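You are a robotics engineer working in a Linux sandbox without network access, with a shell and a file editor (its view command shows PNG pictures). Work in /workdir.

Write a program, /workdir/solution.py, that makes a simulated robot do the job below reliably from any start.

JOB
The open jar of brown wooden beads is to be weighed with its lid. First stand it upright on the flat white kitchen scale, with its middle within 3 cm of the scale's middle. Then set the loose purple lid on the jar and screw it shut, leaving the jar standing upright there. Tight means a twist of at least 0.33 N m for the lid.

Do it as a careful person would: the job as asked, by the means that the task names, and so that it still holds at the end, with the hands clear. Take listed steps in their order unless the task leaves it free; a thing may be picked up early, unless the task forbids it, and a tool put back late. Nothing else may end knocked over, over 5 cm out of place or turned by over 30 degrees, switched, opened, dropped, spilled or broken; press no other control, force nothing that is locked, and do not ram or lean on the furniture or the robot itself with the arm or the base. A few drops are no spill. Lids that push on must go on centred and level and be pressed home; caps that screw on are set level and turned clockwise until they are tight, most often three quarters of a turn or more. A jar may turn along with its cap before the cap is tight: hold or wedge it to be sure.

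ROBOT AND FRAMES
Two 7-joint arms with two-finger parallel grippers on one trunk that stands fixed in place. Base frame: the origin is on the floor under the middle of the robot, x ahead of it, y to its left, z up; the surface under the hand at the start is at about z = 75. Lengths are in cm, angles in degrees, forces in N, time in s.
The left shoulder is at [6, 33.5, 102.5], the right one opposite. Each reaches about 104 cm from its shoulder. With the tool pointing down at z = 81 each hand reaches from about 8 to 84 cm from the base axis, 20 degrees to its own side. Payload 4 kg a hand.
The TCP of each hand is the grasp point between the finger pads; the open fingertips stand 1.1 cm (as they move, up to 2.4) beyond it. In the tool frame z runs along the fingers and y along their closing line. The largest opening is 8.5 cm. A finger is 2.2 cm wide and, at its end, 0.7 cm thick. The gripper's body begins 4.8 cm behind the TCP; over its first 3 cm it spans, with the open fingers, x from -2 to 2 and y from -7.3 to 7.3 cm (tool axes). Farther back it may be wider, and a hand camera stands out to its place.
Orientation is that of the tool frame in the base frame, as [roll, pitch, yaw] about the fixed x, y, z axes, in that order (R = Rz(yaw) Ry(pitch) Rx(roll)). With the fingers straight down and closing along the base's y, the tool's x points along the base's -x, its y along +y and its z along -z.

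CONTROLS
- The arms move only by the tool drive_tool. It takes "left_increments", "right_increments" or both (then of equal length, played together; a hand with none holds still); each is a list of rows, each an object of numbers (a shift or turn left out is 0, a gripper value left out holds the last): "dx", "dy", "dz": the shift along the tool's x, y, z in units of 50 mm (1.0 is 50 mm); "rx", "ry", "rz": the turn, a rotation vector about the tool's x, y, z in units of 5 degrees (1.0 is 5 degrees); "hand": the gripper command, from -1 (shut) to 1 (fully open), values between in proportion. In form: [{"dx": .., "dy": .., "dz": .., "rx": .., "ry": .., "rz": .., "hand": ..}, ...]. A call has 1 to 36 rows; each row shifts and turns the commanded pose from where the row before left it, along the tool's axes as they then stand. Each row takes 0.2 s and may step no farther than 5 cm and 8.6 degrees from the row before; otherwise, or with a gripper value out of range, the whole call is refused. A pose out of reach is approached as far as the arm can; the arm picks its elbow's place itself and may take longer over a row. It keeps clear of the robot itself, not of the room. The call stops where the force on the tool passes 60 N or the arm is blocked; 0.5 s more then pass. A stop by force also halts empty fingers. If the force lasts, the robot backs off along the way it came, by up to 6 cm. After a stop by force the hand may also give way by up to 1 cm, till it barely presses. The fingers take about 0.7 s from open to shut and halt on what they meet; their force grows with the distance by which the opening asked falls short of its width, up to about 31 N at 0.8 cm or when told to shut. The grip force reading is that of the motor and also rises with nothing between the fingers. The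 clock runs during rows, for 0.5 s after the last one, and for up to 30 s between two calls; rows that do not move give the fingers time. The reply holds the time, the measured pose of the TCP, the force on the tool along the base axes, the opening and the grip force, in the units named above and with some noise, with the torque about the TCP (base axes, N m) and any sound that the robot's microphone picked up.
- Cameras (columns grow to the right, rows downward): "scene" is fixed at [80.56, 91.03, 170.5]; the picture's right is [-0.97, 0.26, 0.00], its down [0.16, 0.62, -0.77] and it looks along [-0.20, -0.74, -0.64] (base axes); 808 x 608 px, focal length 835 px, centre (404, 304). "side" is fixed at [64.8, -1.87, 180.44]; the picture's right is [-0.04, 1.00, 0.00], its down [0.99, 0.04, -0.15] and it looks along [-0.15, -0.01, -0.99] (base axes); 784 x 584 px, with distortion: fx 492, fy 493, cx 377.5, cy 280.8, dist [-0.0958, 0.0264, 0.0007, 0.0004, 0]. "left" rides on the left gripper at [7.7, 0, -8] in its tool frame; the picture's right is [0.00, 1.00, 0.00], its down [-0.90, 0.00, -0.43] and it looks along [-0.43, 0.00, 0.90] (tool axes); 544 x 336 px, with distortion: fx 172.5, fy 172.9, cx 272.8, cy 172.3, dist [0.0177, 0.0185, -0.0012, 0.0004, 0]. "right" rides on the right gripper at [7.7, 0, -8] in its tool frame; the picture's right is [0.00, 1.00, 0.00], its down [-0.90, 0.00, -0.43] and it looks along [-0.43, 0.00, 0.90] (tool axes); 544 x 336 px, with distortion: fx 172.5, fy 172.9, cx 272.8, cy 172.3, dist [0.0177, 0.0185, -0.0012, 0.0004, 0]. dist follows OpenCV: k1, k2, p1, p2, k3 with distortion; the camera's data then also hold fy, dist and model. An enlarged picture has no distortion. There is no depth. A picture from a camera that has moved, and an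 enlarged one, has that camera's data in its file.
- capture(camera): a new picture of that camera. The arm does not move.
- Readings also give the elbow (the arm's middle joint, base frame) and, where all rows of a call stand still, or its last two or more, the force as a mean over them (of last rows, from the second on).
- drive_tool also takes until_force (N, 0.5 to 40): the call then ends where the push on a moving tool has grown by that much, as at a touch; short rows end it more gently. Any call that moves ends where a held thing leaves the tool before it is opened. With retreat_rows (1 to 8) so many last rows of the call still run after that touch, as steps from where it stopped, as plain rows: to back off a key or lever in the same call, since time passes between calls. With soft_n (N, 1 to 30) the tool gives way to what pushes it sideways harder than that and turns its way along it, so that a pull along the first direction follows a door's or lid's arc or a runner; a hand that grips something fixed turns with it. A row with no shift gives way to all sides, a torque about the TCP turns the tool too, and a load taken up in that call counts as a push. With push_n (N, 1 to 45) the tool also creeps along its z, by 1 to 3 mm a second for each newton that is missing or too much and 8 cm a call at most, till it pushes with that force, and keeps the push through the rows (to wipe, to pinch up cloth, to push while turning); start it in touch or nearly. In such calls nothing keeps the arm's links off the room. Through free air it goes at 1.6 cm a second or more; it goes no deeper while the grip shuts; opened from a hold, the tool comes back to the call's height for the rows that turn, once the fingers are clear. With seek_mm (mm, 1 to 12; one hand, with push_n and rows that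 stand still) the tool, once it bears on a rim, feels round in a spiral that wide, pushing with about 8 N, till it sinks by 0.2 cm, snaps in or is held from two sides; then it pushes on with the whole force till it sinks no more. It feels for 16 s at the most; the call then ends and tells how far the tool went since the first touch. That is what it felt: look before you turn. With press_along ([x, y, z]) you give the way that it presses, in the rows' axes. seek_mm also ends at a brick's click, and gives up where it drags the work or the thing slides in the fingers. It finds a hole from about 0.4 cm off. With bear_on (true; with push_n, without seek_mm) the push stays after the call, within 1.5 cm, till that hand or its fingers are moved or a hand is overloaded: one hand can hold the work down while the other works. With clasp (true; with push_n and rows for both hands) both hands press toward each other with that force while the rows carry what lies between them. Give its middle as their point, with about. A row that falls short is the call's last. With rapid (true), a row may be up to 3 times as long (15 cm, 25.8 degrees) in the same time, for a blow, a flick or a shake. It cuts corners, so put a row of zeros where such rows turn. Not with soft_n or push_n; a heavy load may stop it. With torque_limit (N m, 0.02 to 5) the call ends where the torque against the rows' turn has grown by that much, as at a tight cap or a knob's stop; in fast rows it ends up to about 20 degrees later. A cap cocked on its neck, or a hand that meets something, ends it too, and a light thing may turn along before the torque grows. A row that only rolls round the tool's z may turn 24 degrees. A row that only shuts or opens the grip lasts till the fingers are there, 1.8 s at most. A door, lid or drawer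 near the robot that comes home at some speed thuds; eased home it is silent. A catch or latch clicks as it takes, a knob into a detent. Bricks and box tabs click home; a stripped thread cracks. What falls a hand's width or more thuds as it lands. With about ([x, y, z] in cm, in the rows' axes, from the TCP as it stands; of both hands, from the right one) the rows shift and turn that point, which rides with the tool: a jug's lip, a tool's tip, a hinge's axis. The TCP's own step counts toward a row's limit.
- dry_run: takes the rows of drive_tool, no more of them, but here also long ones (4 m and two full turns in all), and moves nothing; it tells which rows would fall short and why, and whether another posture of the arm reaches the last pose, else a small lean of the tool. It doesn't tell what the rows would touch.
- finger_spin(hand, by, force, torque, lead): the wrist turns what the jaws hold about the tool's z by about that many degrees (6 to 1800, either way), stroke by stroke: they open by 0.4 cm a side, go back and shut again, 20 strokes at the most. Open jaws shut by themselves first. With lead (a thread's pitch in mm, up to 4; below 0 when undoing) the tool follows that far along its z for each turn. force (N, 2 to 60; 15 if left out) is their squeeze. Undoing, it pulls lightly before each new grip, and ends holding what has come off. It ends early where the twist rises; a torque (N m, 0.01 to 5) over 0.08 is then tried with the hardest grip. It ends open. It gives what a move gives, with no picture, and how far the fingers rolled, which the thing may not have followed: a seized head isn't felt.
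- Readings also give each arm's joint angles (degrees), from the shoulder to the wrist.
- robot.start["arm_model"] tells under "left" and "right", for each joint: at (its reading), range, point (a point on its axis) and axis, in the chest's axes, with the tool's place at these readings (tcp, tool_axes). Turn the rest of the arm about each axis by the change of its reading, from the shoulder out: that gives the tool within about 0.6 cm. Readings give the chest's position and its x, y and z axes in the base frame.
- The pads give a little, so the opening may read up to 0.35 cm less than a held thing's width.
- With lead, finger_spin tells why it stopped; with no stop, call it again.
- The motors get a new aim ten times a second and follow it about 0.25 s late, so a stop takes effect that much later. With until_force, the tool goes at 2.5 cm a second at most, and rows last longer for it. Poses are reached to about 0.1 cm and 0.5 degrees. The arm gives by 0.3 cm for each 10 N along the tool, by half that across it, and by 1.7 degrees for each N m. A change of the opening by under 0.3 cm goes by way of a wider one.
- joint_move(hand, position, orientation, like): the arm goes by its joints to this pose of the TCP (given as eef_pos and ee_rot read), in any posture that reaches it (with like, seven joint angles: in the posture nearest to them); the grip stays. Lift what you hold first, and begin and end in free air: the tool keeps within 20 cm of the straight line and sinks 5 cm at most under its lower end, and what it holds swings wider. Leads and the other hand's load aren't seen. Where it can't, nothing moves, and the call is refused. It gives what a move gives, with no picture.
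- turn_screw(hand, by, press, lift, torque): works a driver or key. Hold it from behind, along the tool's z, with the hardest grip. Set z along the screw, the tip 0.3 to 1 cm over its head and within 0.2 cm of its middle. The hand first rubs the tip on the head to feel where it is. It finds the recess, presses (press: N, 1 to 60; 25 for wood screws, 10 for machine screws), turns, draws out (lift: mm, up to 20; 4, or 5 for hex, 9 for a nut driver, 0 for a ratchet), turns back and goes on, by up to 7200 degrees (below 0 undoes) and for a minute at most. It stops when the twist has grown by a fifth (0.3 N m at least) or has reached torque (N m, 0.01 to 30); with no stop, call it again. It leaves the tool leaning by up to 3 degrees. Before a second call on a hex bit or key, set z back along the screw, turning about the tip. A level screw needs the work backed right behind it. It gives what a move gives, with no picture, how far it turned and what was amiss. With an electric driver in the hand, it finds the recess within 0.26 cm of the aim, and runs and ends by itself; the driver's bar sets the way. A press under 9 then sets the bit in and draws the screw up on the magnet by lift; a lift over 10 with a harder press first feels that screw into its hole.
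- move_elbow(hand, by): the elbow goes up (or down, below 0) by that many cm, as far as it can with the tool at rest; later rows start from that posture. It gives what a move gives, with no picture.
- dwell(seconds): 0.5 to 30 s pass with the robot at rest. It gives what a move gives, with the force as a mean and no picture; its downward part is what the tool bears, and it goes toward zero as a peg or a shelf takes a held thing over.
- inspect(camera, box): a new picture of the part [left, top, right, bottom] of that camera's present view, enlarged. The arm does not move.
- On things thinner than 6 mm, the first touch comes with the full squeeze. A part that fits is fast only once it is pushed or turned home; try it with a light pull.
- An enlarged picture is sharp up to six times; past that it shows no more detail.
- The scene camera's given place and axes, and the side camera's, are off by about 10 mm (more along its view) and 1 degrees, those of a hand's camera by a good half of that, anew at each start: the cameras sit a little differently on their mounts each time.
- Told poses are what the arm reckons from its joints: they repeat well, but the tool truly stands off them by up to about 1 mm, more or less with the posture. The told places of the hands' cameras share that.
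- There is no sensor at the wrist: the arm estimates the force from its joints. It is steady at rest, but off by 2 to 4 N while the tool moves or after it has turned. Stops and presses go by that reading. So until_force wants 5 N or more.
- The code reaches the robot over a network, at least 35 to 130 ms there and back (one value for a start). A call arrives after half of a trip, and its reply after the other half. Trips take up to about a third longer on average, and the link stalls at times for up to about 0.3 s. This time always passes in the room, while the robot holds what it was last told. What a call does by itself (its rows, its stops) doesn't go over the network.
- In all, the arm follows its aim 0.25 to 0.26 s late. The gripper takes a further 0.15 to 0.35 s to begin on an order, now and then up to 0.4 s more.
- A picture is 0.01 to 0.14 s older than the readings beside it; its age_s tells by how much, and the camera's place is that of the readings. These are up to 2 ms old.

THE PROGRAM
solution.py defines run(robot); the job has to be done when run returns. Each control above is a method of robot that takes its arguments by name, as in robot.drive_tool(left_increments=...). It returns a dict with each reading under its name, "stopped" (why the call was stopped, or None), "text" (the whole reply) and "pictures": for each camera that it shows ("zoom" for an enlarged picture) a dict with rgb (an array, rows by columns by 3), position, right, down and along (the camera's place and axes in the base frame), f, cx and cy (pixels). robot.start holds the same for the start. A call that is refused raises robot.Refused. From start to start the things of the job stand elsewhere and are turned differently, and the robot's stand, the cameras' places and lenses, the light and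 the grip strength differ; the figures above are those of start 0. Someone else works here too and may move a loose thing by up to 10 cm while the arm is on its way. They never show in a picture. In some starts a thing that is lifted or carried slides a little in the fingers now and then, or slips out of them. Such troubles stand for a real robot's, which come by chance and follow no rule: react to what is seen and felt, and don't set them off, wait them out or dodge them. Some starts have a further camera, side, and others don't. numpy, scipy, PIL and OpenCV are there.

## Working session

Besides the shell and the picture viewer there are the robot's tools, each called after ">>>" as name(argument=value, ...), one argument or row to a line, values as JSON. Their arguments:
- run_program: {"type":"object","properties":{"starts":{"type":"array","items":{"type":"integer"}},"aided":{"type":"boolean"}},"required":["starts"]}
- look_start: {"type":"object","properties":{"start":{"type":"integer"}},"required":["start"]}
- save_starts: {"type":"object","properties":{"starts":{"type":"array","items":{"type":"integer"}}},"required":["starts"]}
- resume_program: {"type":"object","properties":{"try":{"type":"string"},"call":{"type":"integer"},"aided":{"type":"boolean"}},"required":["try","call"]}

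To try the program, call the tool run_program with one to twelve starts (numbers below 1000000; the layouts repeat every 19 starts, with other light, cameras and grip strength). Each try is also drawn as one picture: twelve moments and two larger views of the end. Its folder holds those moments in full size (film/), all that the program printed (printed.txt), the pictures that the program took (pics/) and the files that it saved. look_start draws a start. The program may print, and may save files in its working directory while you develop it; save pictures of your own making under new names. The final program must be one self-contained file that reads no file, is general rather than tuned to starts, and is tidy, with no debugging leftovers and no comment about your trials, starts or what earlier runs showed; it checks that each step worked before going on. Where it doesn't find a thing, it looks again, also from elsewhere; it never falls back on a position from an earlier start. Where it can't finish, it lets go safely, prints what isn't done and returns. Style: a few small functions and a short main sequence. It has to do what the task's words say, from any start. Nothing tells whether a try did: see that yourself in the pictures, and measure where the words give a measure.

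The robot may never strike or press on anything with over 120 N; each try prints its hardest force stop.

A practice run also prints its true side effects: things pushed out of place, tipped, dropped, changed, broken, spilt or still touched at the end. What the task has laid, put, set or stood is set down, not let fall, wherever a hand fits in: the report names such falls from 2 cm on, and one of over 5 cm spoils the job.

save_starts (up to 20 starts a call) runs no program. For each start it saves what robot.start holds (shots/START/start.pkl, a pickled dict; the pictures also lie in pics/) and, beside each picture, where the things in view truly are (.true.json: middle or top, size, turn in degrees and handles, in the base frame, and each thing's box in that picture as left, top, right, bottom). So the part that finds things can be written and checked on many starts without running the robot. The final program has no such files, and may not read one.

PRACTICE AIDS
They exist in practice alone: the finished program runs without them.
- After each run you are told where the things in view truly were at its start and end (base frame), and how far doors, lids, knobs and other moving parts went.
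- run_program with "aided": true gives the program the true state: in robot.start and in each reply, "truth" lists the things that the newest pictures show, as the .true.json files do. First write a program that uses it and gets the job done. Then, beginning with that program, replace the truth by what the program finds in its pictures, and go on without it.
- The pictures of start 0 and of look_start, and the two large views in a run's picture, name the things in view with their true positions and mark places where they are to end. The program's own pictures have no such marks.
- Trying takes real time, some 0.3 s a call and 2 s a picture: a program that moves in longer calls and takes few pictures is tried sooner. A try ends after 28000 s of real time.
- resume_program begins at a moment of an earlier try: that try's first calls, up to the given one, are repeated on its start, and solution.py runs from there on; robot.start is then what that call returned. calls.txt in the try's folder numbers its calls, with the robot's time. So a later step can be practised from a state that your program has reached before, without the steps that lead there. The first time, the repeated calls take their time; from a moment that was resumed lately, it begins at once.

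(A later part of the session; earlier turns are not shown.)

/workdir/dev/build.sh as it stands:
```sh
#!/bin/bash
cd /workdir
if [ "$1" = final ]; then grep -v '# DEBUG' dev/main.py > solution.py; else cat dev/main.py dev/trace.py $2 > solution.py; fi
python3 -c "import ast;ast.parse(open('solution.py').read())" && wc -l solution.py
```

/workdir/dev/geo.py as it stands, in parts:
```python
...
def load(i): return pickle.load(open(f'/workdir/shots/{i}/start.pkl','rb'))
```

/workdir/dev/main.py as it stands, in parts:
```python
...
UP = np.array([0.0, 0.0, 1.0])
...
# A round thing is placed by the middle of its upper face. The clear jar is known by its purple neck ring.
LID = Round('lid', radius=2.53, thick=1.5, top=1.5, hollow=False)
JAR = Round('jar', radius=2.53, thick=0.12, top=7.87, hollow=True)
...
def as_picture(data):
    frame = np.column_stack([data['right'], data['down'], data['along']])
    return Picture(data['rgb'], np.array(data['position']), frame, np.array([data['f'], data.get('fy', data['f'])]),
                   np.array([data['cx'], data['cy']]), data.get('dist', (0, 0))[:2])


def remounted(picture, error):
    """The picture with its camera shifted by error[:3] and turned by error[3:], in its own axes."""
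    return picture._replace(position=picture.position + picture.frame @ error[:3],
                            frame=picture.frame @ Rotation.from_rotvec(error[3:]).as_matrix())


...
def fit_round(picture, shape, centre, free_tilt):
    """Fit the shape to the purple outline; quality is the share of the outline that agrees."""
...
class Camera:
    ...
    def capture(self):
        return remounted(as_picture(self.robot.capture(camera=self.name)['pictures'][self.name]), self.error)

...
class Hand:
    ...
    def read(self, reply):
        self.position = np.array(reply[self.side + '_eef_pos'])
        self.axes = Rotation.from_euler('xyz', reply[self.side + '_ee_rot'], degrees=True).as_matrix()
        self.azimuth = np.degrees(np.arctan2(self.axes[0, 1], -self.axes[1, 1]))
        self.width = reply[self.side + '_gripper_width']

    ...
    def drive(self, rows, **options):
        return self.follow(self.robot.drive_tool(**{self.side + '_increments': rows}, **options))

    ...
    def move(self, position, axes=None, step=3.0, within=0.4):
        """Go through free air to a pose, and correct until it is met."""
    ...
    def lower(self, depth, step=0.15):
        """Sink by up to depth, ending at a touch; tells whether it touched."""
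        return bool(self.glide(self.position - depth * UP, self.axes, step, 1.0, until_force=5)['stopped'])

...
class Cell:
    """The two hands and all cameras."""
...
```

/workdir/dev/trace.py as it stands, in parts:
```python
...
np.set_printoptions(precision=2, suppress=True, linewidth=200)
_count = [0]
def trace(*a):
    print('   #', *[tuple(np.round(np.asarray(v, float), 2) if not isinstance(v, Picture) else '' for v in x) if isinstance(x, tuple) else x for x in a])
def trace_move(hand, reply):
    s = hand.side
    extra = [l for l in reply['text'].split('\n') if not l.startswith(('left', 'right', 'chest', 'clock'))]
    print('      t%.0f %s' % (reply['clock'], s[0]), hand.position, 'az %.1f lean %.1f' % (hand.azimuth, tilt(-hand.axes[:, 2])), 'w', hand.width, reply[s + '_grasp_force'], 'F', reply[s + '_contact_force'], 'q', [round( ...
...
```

```bash
cd /workdir; for s in 0 2 3 6 7 12; do echo "== $s"; grep -E 'Setback|not where|calibration|touch|gap|before low|jar stands|did not' runs/010_start$s/printed.txt | cut -c1-200; done; grep '^      t' runs/010_start3/printed.txt | grep ' l ' | cut -c1-130
```

```text
== 0
The jar stands 0.3 cm from the middle of the scale.
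   # calibration [ 0.21 -0.54 -0.22] [ 0.04 -0.02  0.3 ] [83.01  6.04 84.42] [-0.02  0.    0.1   0.01 -0.01 -0.04 -0.01 -0.01 -0.01  0.01  0.    0.01  0.01 -0.01 -0.02 -0.    0.03 -0.03]
   # touch [ 0.02 -0.08 -0.34]
   # before lowering [-0.04  0.02  3.47]
   # gap 0.7346665649435238 [ 0.03 -0.03  2.23]
== 2
The jar stands 0.0 cm from the middle of the scale.
   # calibration [-0.09  0.02  0.21] [0.21 0.46 0.2 ] [70.8   9.54 84.51] [-0.02  0.03  0.08  0.    0.01 -0.03 -0.02 -0.   -0.01  0.02 -0.01  0.01  0.02 -0.02 -0.02  0.   -0.   -0.03]
   # touch [ 0.06 -0.02 -0.42]
   # before lowering [0.02 0.01 3.6 ]
   # gap 0.525498800418859 [ 0.01 -0.01  2.03]
== 3
The jar stands 0.1 cm from the middle of the scale.
   # calibration [-0.05 -0.26 -0.58] [0.38 0.18 0.25] [72.87  6.37 84.49] [-0.03  0.02  0.06  0.02 -0.01 -0.03 -0.01 -0.01 -0.01  0.01  0.   -0.    0.   -0.01  0.01  0.01  0.01 -0.01]
   # touch [ 0.05 -0.01 -0.33]
    raise Setback(f'the {self.side} hand did not get to its place: {stopped or "out of reach"}')
<run_path>.Setback: the left hand did not get to its place: stopped in row 8 (left hand): the held thing left the tool; the commanded pose is now the measured one
== 6
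The jar stands 0.3 cm from the middle of the scale.
   # calibration [-0.29  0.16  0.73] [ 0.15 -0.1   0.04] [63.48  9.37 84.53] [-0.   -0.    0.05 -0.01  0.01 -0.05 -0.01 -0.01  0.02 -0.01 -0.01  0.02  0.03  0.01 -0.01 -0.    0.   -0.04]
   # touch [ 0.04 -0.04 -0.45]
   # before lowering [-0.09 -0.05  3.48]
   # gap 1.2389914385057068 [-0.11 -0.02  2.74]
The lid did not go over the neck; aiming again.
   # before lowering [0.02 0.06 3.52]
   # gap 0.4128413824264072 [-0.03  0.06  1.91]
== 7
The jar stands 0.1 cm from the middle of the scale.
   # calibration [0.27 0.34 0.81] [-0.04  0.44  0.35] [78.45 11.07 84.56] [-0.    0.02  0.05 -0.02 -0.   -0.03 -0.01 -0.01 -0.02 -0.   -0.01  0.03  0.01 -0.01 -0.    0.02  0.01 -0.02]
   # touch [ 0.09 -0.   -0.49]
   # before lowering [0.07 0.04 3.59]
   # gap 0.49980201852959283 [ 0.07 -0.03  2.  ]
== 12
The jar stands 0.1 cm from the middle of the scale.
   # calibration [ 0.31 -0.44  0.24] [ 0.44 -0.02 -0.05] [73.27 11.25 84.5 ] [ 0.01 -0.02  0.    0.01  0.02 -0.05 -0.01 -0.01  0.04  0.   -0.    0.03 -0.02  0.01  0.01  0.01  0.   -0.03]
   # touch [ 0.08  0.03 -0.41]
   # before lowering [-0.   -0.07  3.56]
   # gap 0.47543510144271295 [-0.08 -0.03  1.98]
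      t9 l [ 50.01  22.01 106.02] az -21.9 lean 34.9 w 8.52 0.1 F [1.8, -1.2, -2.6] q [19, -1, 10, 116, -14, 32, 22]  
      t10 l [ 53.95  14.9  104.76] az -21.9 lean 34.8 w 8.52 0.1 F [2.5, -0.7, -4.1] q [26, 7, 7, 109, -5, 29, 6]  
      t65 l [66.12  9.33 99.69] az -21.9 lean 34.8 w 8.52 0.0 F [2.4, 0.0, -2.6] q [25, 27, 6, 91, -7, 27, 6]  
      t67 l [67.96  8.51 89.76] az -22.1 lean 55.3 w 8.52 0.0 F [0.0, -1.3, -3.1] q [16, 40, -8, 113, -5, -28, 9]  
      t70 l [72.22  7.57 89.69] az -69.7 lean 35.0 w 8.52 0.1 F [2.5, -0.6, -1.9] q [-15, 64, -59, 64, 29, 49, 43]  
      t71 l [71.86  7.34 89.76] az -46.2 lean 35.3 w 8.52 0.1 F [1.4, -1.0, -0.2] q [-9, 52, -43, 80, 29, 28, 12]  
      t73 l [71.67  7.04 89.76] az -22.1 lean 35.0 w 8.52 0.1 F [1.6, -1.9, -3.3] q [13, 42, -15, 85, 27, 20, -22]  
      t74 l [65.08  9.7  89.66] az -22.2 lean 34.8 w 8.52 0.1 F [3.1, -0.8, -2.6] q [14, 35, -10, 100, 28, 12, -25]  
      t76 l [65.1   9.7  89.66] az -22.2 lean 34.7 w 7.03 0.0 F [3.0, 0.0, -2.4] q [14, 35, -10, 100, 28, 12, -25]  
      t77 l [65.1   9.69 94.97] az -22.1 lean 34.7 w 7.03 0.1 F [2.6, -0.4, -2.9] q [10, 31, -17, 97, 25, 20, -21]  
      t79 l [48.32  0.2  90.94] az -21.8 lean 34.9 w 7.03 0.1 F [2.3, -1.2, -2.8] q [61, 25, 21, 118, 33, 8, -55]  
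      t81 l [47.69  0.16 83.42] az -22.0 lean 35.2 w 7.03 0.1 F [2.1, 0.0, -2.0] q [70, 37, 34, 123, 32, -10, -59]  
      t82 l [47.46  0.23 79.22] az -22.1 lean 35.1 w 7.03 0.0 F [1.5, -1.2, -2.5] q [72, 45, 36, 124, 28, -17, -59]  
      t84 l [47.59  0.16 78.52] az -22.1 lean 34.7 w 7.03 0.1 F [1.8, 0.1, -2.3] q [72, 46, 37, 124, 31, -18, -62]  
      t87 l [47.58  0.2  77.01] az -22.0 lean 34.6 w 7.03 0.4 F [0.1, -0.8, 0.0] q [72, 49, 37, 124, 29, -20, -61] stopped in row 
      t88 l [47.59  0.23 77.59] az -22.1 lean 34.7 w 7.03 0.1 F [0.0, -1.1, -0.1] q [72, 48, 37, 124, 30, -20, -61]  
      t90 l [47.59  0.23 77.58] az -22.1 lean 34.7 w 5.08 31.4 F [0.0, -0.6, 0.0] q [72, 48, 37, 124, 30, -20, -61]  
      t92 l [47.59  0.1  84.99] az -22.1 lean 34.9 w 0.0 25.6 F [-0.8, -0.4, 0.1] q [68, 34, 31, 122, 34, -6, -60] stopped in row 
```

```bash
cd /workdir; cat > dev/t8.py <<'E'
import sys,pickle,glob; sys.path.insert(0,'/workdir/dev')
from main import *
np.set_printoptions(precision=2,suppress=True,linewidth=200)
for d in sorted(glob.glob('runs/009*')+glob.glob('runs/010*')):
    L=[pickle.load(open(f,'rb')) for f in sorted(glob.glob(d+'/look_*.pkl'))]
    idx=[i for i,l in enumerate(L) if l['camera']=='left' and l['shape'][0]=='jar' and not l['error'].any()][-6:]
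    lids=[l for l in L[idx[-1]:] if l['camera']=='left' and l['shape'][0]=='lid' and l['fits'] and l['fits'][0][2]>.9][:3]
    out=[]
    for r in (2.53,2.55,2.57):
        S=[]
        for i in idx:
            pic=as_picture(L[i]['pic']); s=fit_round(pic,JAR._replace(radius=r),L[i]['fits'][0][0],False); S.append((pic,(s.centre-pic.position)@pic.frame))
        def misfit(u):
            ps=[(remounted(p,u[:6]),l) for p,l in S]
            return np.r_[np.ravel([p.position+p.frame@l-u[6:] for p,l in ps]),.1*u[:3],5*u[3:6]]
        so=least_squares(misfit,np.r_[np.zeros(6),s.centre])
        lz=[[fit_round(remounted(as_picture(l['pic']),so.x[:6]),LID._replace(radius=rl),l['fits'][0][0],False).centre[2] for l in lids] for rl in (r,)]
        out.append('r%.2f rms %.3f z %.2f lid %s'%(r,np.sqrt(np.mean(so.fun[:-6]**2)),so.x[8],np.array(lz[0])))
    print(d[5:],' | '.join(out))
E
python3 dev/t8.py; grep -n 'until_force' runs/010_start0/calls.txt | cut -c1-150; head -c 600 runs/010_start0/calls.txt
```

```text
009_start1 r2.53 rms 0.019 z 84.51 lid [76.39 76.34 76.29] | r2.55 rms 0.013 z 84.44 lid [76.26 76.28 76.26] | r2.57 rms 0.027 z 84.37 lid [76.13 76.21 76.23]
010_start0 r2.53 rms 0.028 z 84.42 lid [76.33 76.28 76.22] | r2.55 rms 0.016 z 84.36 lid [76.21 76.22 76.19] | r2.57 rms 0.022 z 84.29 lid [76.08 76.15 76.15]
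010_start12 r2.53 rms 0.020 z 84.50 lid [76.41 76.33 76.27] | r2.55 rms 0.030 z 84.43 lid [76.28 76.26 76.24] | r2.57 rms 0.047 z 84.36 lid [76.14 76.19 76.21]
010_start2 r2.53 rms 0.027 z 84.51 lid [76.43 76.38 76.32] | r2.55 rms 0.014 z 84.45 lid [76.3  76.32 76.29] | r2.57 rms 0.021 z 84.38 lid [76.18 76.26 76.26]
010_start3 r2.53 rms 0.020 z 84.49 lid [76.36 76.32 76.26] | r2.55 rms 0.016 z 84.43 lid [76.23 76.26 76.22] | r2.57 rms 0.029 z 84.37 lid [76.1  76.19 76.19]
010_start6 r2.53 rms 0.024 z 84.53 lid [76.38 76.35 76.31] | r2.55 rms 0.020 z 84.45 lid [76.25 76.29 76.27] | r2.57 rms 0.032 z 84.38 lid [76.12 76.23 76.24]
010_start7 r2.53 rms 0.020 z 84.56 lid [76.4  76.4  76.35] | r2.55 rms 0.019 z 84.49 lid [76.27 76.34 76.31] | r2.57 rms 0.033 z 84.41 lid [76.13 76.28 76.28]
1 0.1 s capture
2 0.2 s inspect
3 0.3 s capture
4 0.5 s inspect
5 0.6 s capture
6 9.3 s joint_move
7 11.3 s drive_tool
8 11.3 s capture
9 21.3 s joint_move
10 22.7 s drive_tool
11 22.7 s inspect
12 25.2 s drive_tool
13 25.3 s inspect
14 27.1 s drive_tool
15 27.1 s inspect
16 29.0 s drive_tool
17 29.0 s inspect
18 30.4 s drive_tool
19 30.4 s inspect
20 30.6 s capture
21 32.4 s drive_tool
22 32.4 s inspect
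23 33.9 s drive_tool
24 34.2 s inspect
25 35.6 s drive_tool
26 35.6 s inspect
27 37.3 s drive_tool
28 37.4 s inspect
29 38.9 s drive_tool
30 38.9 s inspect
31 40.6 s drive_tool
32 40.7 s inspe
```

```bash
cd /workdir; grep -n -B7 -A3 'before lowering' runs/010_start0/printed.txt | cut -c1-140; awk '$2>118 && $2<136' runs/010_start0/calls.txt
cat > dev/x1.py <<'E'

class Proxy:
    def __init__(s, robot):
        s._r = robot
        s.start = dict(robot.dwell(seconds=0.5))
        s.start['pictures'] = {n: robot.capture(camera=n)['pictures'][n] for n in ('left', 'right')}
    def __getattr__(s, k): return getattr(s._r, k)

def truth(robot):
    c = robot.capture(camera='right')
    return [(t['name'], t['centre'], t['tilt'], t['foot_top_z']) for t in c['truth'] if t['name'] in ('lid', 'bead jar')]

def run(robot):
    robot = Proxy(robot)
    cell = Cell(robot); left = cell.left
    p0, R0 = left.position + [0.04, -0.02, 0], left.axes
    for off in ([0, 0], [0.15, 0], [0, -0.15], [-0.25, 0], [0, 0.3], [0.3, -0.3]):
        left.move(p0 + [*off, 0], R0, within=0.04)
        left.lower(2.2, step=0.1)
        a = left.position - p0
        t = left.robot.dwell(seconds=0.5)['clock']
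        r = left.drive([{'dx': 0.0}] * 2, push_n=10, seek_mm=5, press_along=(-UP @ left.axes).tolist())
        print('OFF', off, 'touch', a, 'seek', left.position - p0, 'dt %.1f' % (r['clock'] - t), r['left_contact_force'], r['right_contact_force'], truth(robot), r['stopped'], [l for l in r['text'].split('\n') if not l.startswith(('left', 'right', 'chest', 'clock'))])
        left.move(np.array([*left.position[:2], p0[2]]), step=0.3)
E
python3 - <<'E'
s=open('/workdir/dev/trace.py').read()
s=s.replace("_count = [0]","_count = [0]\n_log = open('trace.txt', 'w', buffering=1)\n_say = print\ndef print(*a):\n    _say(*a, file=_log)\n    if not str(a[0]).startswith('   '): _say(*a)")
open('/workdir/dev/trace.py','w').write(s)
s=open('/workdir/dev/main.py').read()
s=s.replace('radius=2.53','radius=2.55')
open('/workdir/dev/main.py','w').write(s)
E
dev/build.sh debug dev/x1.py
```

```text
94-    look39 right jar guess [83.44  6.35 84.24] -> [83.54  6.29 84.31] q0.89 tilt 0.9 TRUE [83.2   6.   84.67] tilt 0
95-    look40 left jar guess [83.01  6.04 84.42] -> [83.08  6.05 84.46] q1.00 tilt 0.0 TRUE [83.2   6.   84.67] tilt 0
96-      t105 l [82.66  6.21 89.3 ] az -22.0 lean 34.9 w 5.04 30.0 F [-3.2, -0.2, 0.9] q [14, 56, -11, 57, 12, 33, -3]  
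97-      t106 l [82.63  6.25 89.47] az -22.0 lean 35.0 w 5.04 29.6 F [-4.0, -0.3, 0.9] q [14, 56, -11, 57, 12, 33, -3]  
98-      t107 l [82.66  6.24 89.48] az -22.0 lean 35.0 w 5.04 29.9 F [-4.1, -0.5, 1.2] q [14, 56, -11, 57, 12, 33, -3]  
99-      t108 l [82.73  6.23 89.32] az -22.0 lean 34.9 w 5.04 30.0 F [-5.4, -2.0, 0.8] q [14, 56, -11, 57, 12, 33, -3]  
100-    look41 left lid guess [83.14  6.05 87.89] -> [83.04  6.07 87.94] q1.00 tilt 0.0 TRUE [83.1  6.1 88.3] tilt 1
101:   # before lowering [-0.04  0.02  3.47]
102-      t112 l [82.8   6.18 88.08] az -22.0 lean 34.9 w 5.04 29.9 F [3.9, 1.5, -1.8] q [14, 57, -11, 58, 12, 32, -3] stopped in row 16 (le
103-   # gap 0.7346665649435238 [ 0.03 -0.03  2.23]
104-      t113 r [83.09  5.69 81.87] az 65.0 lean 79.8 w 5.8 30.7 F [-0.5, -0.3, 0.6] q [8, 82, -5, 49, 78, -55, -46]  
105 118.2 s drive_tool
106 119.6 s drive_tool
107 120.7 s drive_tool
108 121.9 s drive_tool
109 124.0 s drive_tool
110 125.7 s drive_tool
111 126.7 s dwell
112 128.0 s drive_tool
113 130.1 s drive_tool
114 131.5 s drive_tool
115 132.9 s drive_tool
116 134.3 s drive_tool
117 135.5 s drive_tool
652 solution.py
```

```bash
cd /workdir; awk '$2>103 && $2<116' runs/010_start0/calls.txt
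```

```text
95 105.2 s drive_tool
96 106.1 s drive_tool
97 107.2 s drive_tool
98 108.1 s drive_tool
99 108.2 s inspect
100 111.8 s drive_tool
101 112.9 s dwell
102 114.2 s drive_tool
103 115.6 s drive_tool
```

>>> resume_program(
  try="runs/010_start0",
  call=99,
  aided=true,
)

```text
start 0: the program crashed; ended at 208 s after 39 calls; force stops 0; side effects: bead jar is still touched; bead jar/cap is still touched; picture: runs/011_start0/film.png
truly, at the start (base frame, cm): bead jar middle [42.9, -4.8, 79.6], turned 62.0 degrees; kitchen scale middle [83.0, 6.0, 75.9], turned -86.0 degrees; winder crank middle [60.3, 24.5, 80.2], turned to 0.0 degrees (shut 0.0, open 360.0); lid middle [58.0, 0.0, 75.7], turned -90.0 degrees; winder spool middle [70.4, 24.5, 80.7], turned to 0.0 degrees (shut 0.0, open 360.0); index card middle [73.0, -15.0, 75.1], turned -85.0 degrees; kitchen scale tare button middle [74.8, -0.1, 76.9], slid to -0.0 (shut 0.0, open 0.2)
truly, at the end (base frame, cm): bead jar middle [83.0, 6.3, 82.4], turned 49.0 degrees; kitchen scale middle [83.0, 6.0, 75.9], turned -86.0 degrees; lid middle [82.9, 6.3, 86.9], turned -94.0 degrees; kitchen scale tare button middle [74.8, -0.1, 76.9], slid to -0.0 (shut 0.0, open 0.2); winder spool middle [70.4, 24.5, 80.7], turned to 0.0 degrees (shut 0.0, open 360.0); glue pot switch middle [99.4, -10.0, 77.0], turned to 12.0 degrees (shut 12.0, open -12.0); index card middle [73.0, -15.0, 75.1], turned -85.0 degrees; rubber stamp middle [88.0, -18.0, 78.9], turned -82.0 degrees; glue pot middle [106.0, -10.0, 77.8], turned -90.0 degrees; winder crank middle [60.3, 24.5, 80.2], turned to 0.0 degrees (shut 0.0, open 360.0); desk lamp middle [107.6, 19.0, 97.8], turned -78.0 degrees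; desk lamp switch middle [115.6, 15.9, 77.2], slid to -0.0 (shut 0.0, open 0.2); glue pot cord middle [122.8, -7.6, 77.1]; desk lamp cord middle [126.1, 8.4, 77.5]
truly, parts that move: winder crank turns from 0 (shut) to 360 (open) degrees: 0 at the start, 0 to 0 on the way, 0 at the end; winder spool turns from 0 (shut) to 360 (open) degrees: 0 at the start, 0 to 0 on the way, 0 at the end; kitchen scale tare button slides from 0 (shut) to 2 (open) mm: -0 at the start, -0 to -0 on the way, -0 at the end; left bead box latch turns from 0 (shut) to 70 (open) degrees: 70 at the start, 70 to 70 on the way, 70 at the end; right bead box latch turns from 0 (shut) to 70 (open) degrees: 70 at the start, 70 to 70 on the way, 70 at the end; glue pot switch turns from 12 (shut) to -12 (open) degrees: 12 at the start, 12 to 12 on the way, 12 at the end; bead box lid turns from 0 (shut) to 184 (open) degrees: 184 at the start, 184 to 184 on the way, 184 at the end; desk lamp switch slides from 0 (shut) to 2 (open) mm: -0 at the start, -0 to -0 on the way, -0 at the end
OFF [0, 0] touch [ 0.1  -0.05 -1.61] seek [-0.03  0.34 -1.6 ] dt 16.8 [0.8, -1.1, 6.2] [1.7, 4.3, -0.8] [('bead jar', [83.2, 6.4, 81.5], 0, [76.8, 86.1]), ('lid', [83.2, 6.4, 86.0], 0, [85.2, 86.8])] None ['the left tool went since the first touch: [-0.13, 0.4, -0.01]']
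OFF [0.15, 0] touch [ 0.17 -0.08 -1.58] seek [-0.25  0.06 -1.6 ] dt 17.1 [9.2, 0.9, 8.9] [-7.1, -1.4, 0.1] [('bead jar', [83.0, 6.1, 81.5], 0, [76.8, 86.1]), ('lid', [83.0, 6.1, 86.0], 1, [85.2, 86.8])] None ['the left tool went since the first touch: [-0.42, 0.16, 0.0]']
OFF [0, -0.15] touch [ 0.12 -0.16 -1.58] seek [-0.1   0.38 -1.61] dt 17.2 [-3.1, -5.9, 10.4] [-0.6, 4.3, -0.9] [('bead jar', [83.1, 6.4, 81.4], 0, [76.8, 86.1]), ('lid', [83.1, 6.4, 86.0], 0, [85.2, 86.7])] None ['the left tool went since the first touch: [-0.26, 0.53, -0.03]']
Traceback (most recent call last):
  File "solution.py", line 646, in run
    left.move(p0 + [*off, 0], R0, within=0.04)
    ~~~~~~~~~^^^^^^^^^^^^^^^^^^^^^^^^^^^^^^^^^
  File "solution.py", line 274, in move
    raise Setback(f'the {self.side} hand did not get to its place: {stopped or "out of reach"}')
<run_path>.Setback: the left hand did not get to its place: stopped in row 2 (left hand): the arm was blocked; the commanded pose is now the measured one
```

```bash
cd /workdir; python3 - <<'E'
s=open('/workdir/dev/x1.py').read()
s=s.replace("([0, 0], [0.15, 0], [0, -0.15], [-0.25, 0], [0, 0.3], [0.3, -0.3])","([-0.25, 0], [0, 0.25], [0.3, 0], [0, -0.3], [-0.3, 0.3], [-0.15, 0], [0, 0.12])")
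s=s.replace("        t = left.robot.dwell","        if a[2] < -1.1:\n            print('OFF', off, 'in', a, truth(robot)); left.move(np.array([*left.position[:2], p0[2]]), step=0.3); continue\n        t = left.robot.dwell")
s=s.replace("push_n=10, seek_mm=5","push_n=8, seek_mm=4")
open('/workdir/dev/x1.py','w').write(s)
E
dev/build.sh debug dev/x1.py
```

```text
654 solution.py
```

>>> resume_program(
  try="runs/010_start0",
  call=99,
  aided=true,
)

```text
start 0: the program ran to its end; ended at 241 s after 61 calls; force stops 0; side effects: bead jar is still touched; bead jar/cap is still touched; picture: runs/012_start0/film.png
truly, at the start (base frame, cm): bead jar middle [42.9, -4.8, 79.6], turned 62.0 degrees; kitchen scale middle [83.0, 6.0, 75.9], turned -86.0 degrees; winder crank middle [60.3, 24.5, 80.2], turned to 0.0 degrees (shut 0.0, open 360.0); lid middle [58.0, 0.0, 75.7], turned -90.0 degrees; winder spool middle [70.4, 24.5, 80.7], turned to 0.0 degrees (shut 0.0, open 360.0); index card middle [73.0, -15.0, 75.1], turned -85.0 degrees; kitchen scale tare button middle [74.8, -0.1, 76.9], slid to -0.0 (shut 0.0, open 0.2)
truly, at the end (base frame, cm): bead jar middle [83.0, 5.9, 81.5], turned 49.0 degrees; kitchen scale middle [83.0, 6.0, 75.9], turned -86.0 degrees; lid middle [83.1, 5.8, 87.6], turned -95.0 degrees; kitchen scale tare button middle [74.8, -0.1, 76.9], slid to -0.0 (shut 0.0, open 0.2); winder spool middle [70.4, 24.5, 80.7], turned to 0.0 degrees (shut 0.0, open 360.0); glue pot switch middle [99.4, -10.0, 77.0], turned to 12.0 degrees (shut 12.0, open -12.0); index card middle [73.0, -15.0, 75.1], turned -85.0 degrees; rubber stamp middle [88.0, -18.0, 78.9], turned -82.0 degrees; glue pot middle [106.0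, -10.0, 77.8], turned -90.0 degrees; winder crank middle [60.3, 24.5, 80.2], turned to 0.0 degrees (shut 0.0, open 360.0); desk lamp middle [107.6, 19.0, 97.8], turned -78.0 degrees; desk lamp switch middle [115.6, 15.9, 77.2], slid to -0.0 (shut 0.0, open 0.2); glue pot cord middle [122.8, -7.6, 77.1]; desk lamp cord middle [126.1, 8.4, 77.5]; ink pad middle [110.0, -31.0, 75.8], turned -90.0 degrees
truly, parts that move: winder crank turns from 0 (shut) to 360 (open) degrees: 0 at the start, 0 to 0 on the way, 0 at the end; winder spool turns from 0 (shut) to 360 (open) degrees: 0 at the start, 0 to 0 on the way, 0 at the end; kitchen scale tare button slides from 0 (shut) to 2 (open) mm: -0 at the start, -0 to -0 on the way, -0 at the end; glue pot switch turns from 12 (shut) to -12 (open) degrees: 12 at the start, 12 to 12 on the way, 12 at the end; desk lamp switch slides from 0 (shut) to 2 (open) mm: -0 at the start, -0 to -0 on the way, -0 at the end
stopped in row 2 (left hand): it sank and bears again, or is held from two sides; the commanded pose is now the measured one']
OFF [0.3, 0] touch [ 0.3  -0.02 -0.76] seek [-0.15  0.26 -1.59] dt 9.1 [1.6, -0.7, 0.1] [-0.3, 0.9, -0.5] [('bead jar', [83.1, 6.3, 81.5], 0, [76.8, 86.1]), ('lid', [83.1, 6.3, 86.0], 0, [85.2, 86.8])] stopped in row 2 (left hand): it sank and bears again, or is held from two sides; the commanded pose is now the measured one ['the left tool went since the first touch: [-0.48, 0.26, -0.85]', 'stopped in row 2 (left hand): it sank and bears again, or is held from two sides; the commanded pose is now the measured one']
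OFF [0, -0.3] touch [ 0.07 -0.33 -0.74] seek [-0.1  -0.34 -1.43] dt 15.6 [1.8, -0.3, -0.9] [-0.9, -0.8, -0.8] [('bead jar', [83.1, 5.8, 81.5], 0, [76.8, 86.1]), ('lid', [83.1, 5.7, 86.2], 5, [85.2, 87.2])] stopped in row 2 (left hand): it sank and bears again, or is held from two sides; the commanded pose is now the measured one ['the left tool went since the first touch: [-0.19, 0.01, -0.67]', 'stopped in row 2 (left hand): it sank and bears again, or is held from two sides; the commanded pose is now the measured one']
OFF [-0.3, 0.3] touch [-0.2   0.24 -0.55] seek [-0.16  0.2  -0.68] dt 17.1 [1.9, 2.8, 6.6] [1.6, -2.7, -1.0] [('bead jar', [83.1, 5.8, 81.5], 0, [76.8, 86.1]), ('lid', [83.0, 6.2, 87.0], 3, [86.0, 87.9])] None ['the left tool went since the first touch: [0.06, -0.03, -0.08]']
OFF [-0.15, 0] touch [-0.1   0.03 -0.66] seek [-0.14 -0.21 -1.61] dt 6.3 [0.8, 1.3, 0.3] [-0.7, -0.4, -1.3] [('bead jar', [83.1, 5.8, 81.5], 0, [76.8, 86.1]), ('lid', [83.1, 5.8, 86.0], 0, [85.2, 86.8])] stopped in row 2 (left hand): it sank and bears again, or is held from two sides; the commanded pose is now the measured one ['the left tool went since the first touch: [-0.03, -0.24, -0.94]', 'stopped in row 2 (left hand): it sank and bears again, or is held from two sides; the commanded pose is now the measured one']
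OFF [0, 0.12] touch [ 0.09  0.11 -0.72] seek [-0.17 -0.18 -1.61] dt 8.5 [2.1, -1.1, 0.1] [-0.1, 1.2, 0.2] [('bead jar', [83.0, 5.9, 81.5], 0, [76.8, 86.1]), ('lid', [83.0, 5.9, 86.0], 0, [85.2, 86.8])] stopped in row 2 (left hand): it sank and bears again, or is held from two sides; the commanded pose is now the measured one ['the left tool went since the first touch: [-0.28, -0.25, -0.86]', 'stopped in row 2 (left hand): it sank and bears again, or is held from two sides; the commanded pose is now the measured one']
```

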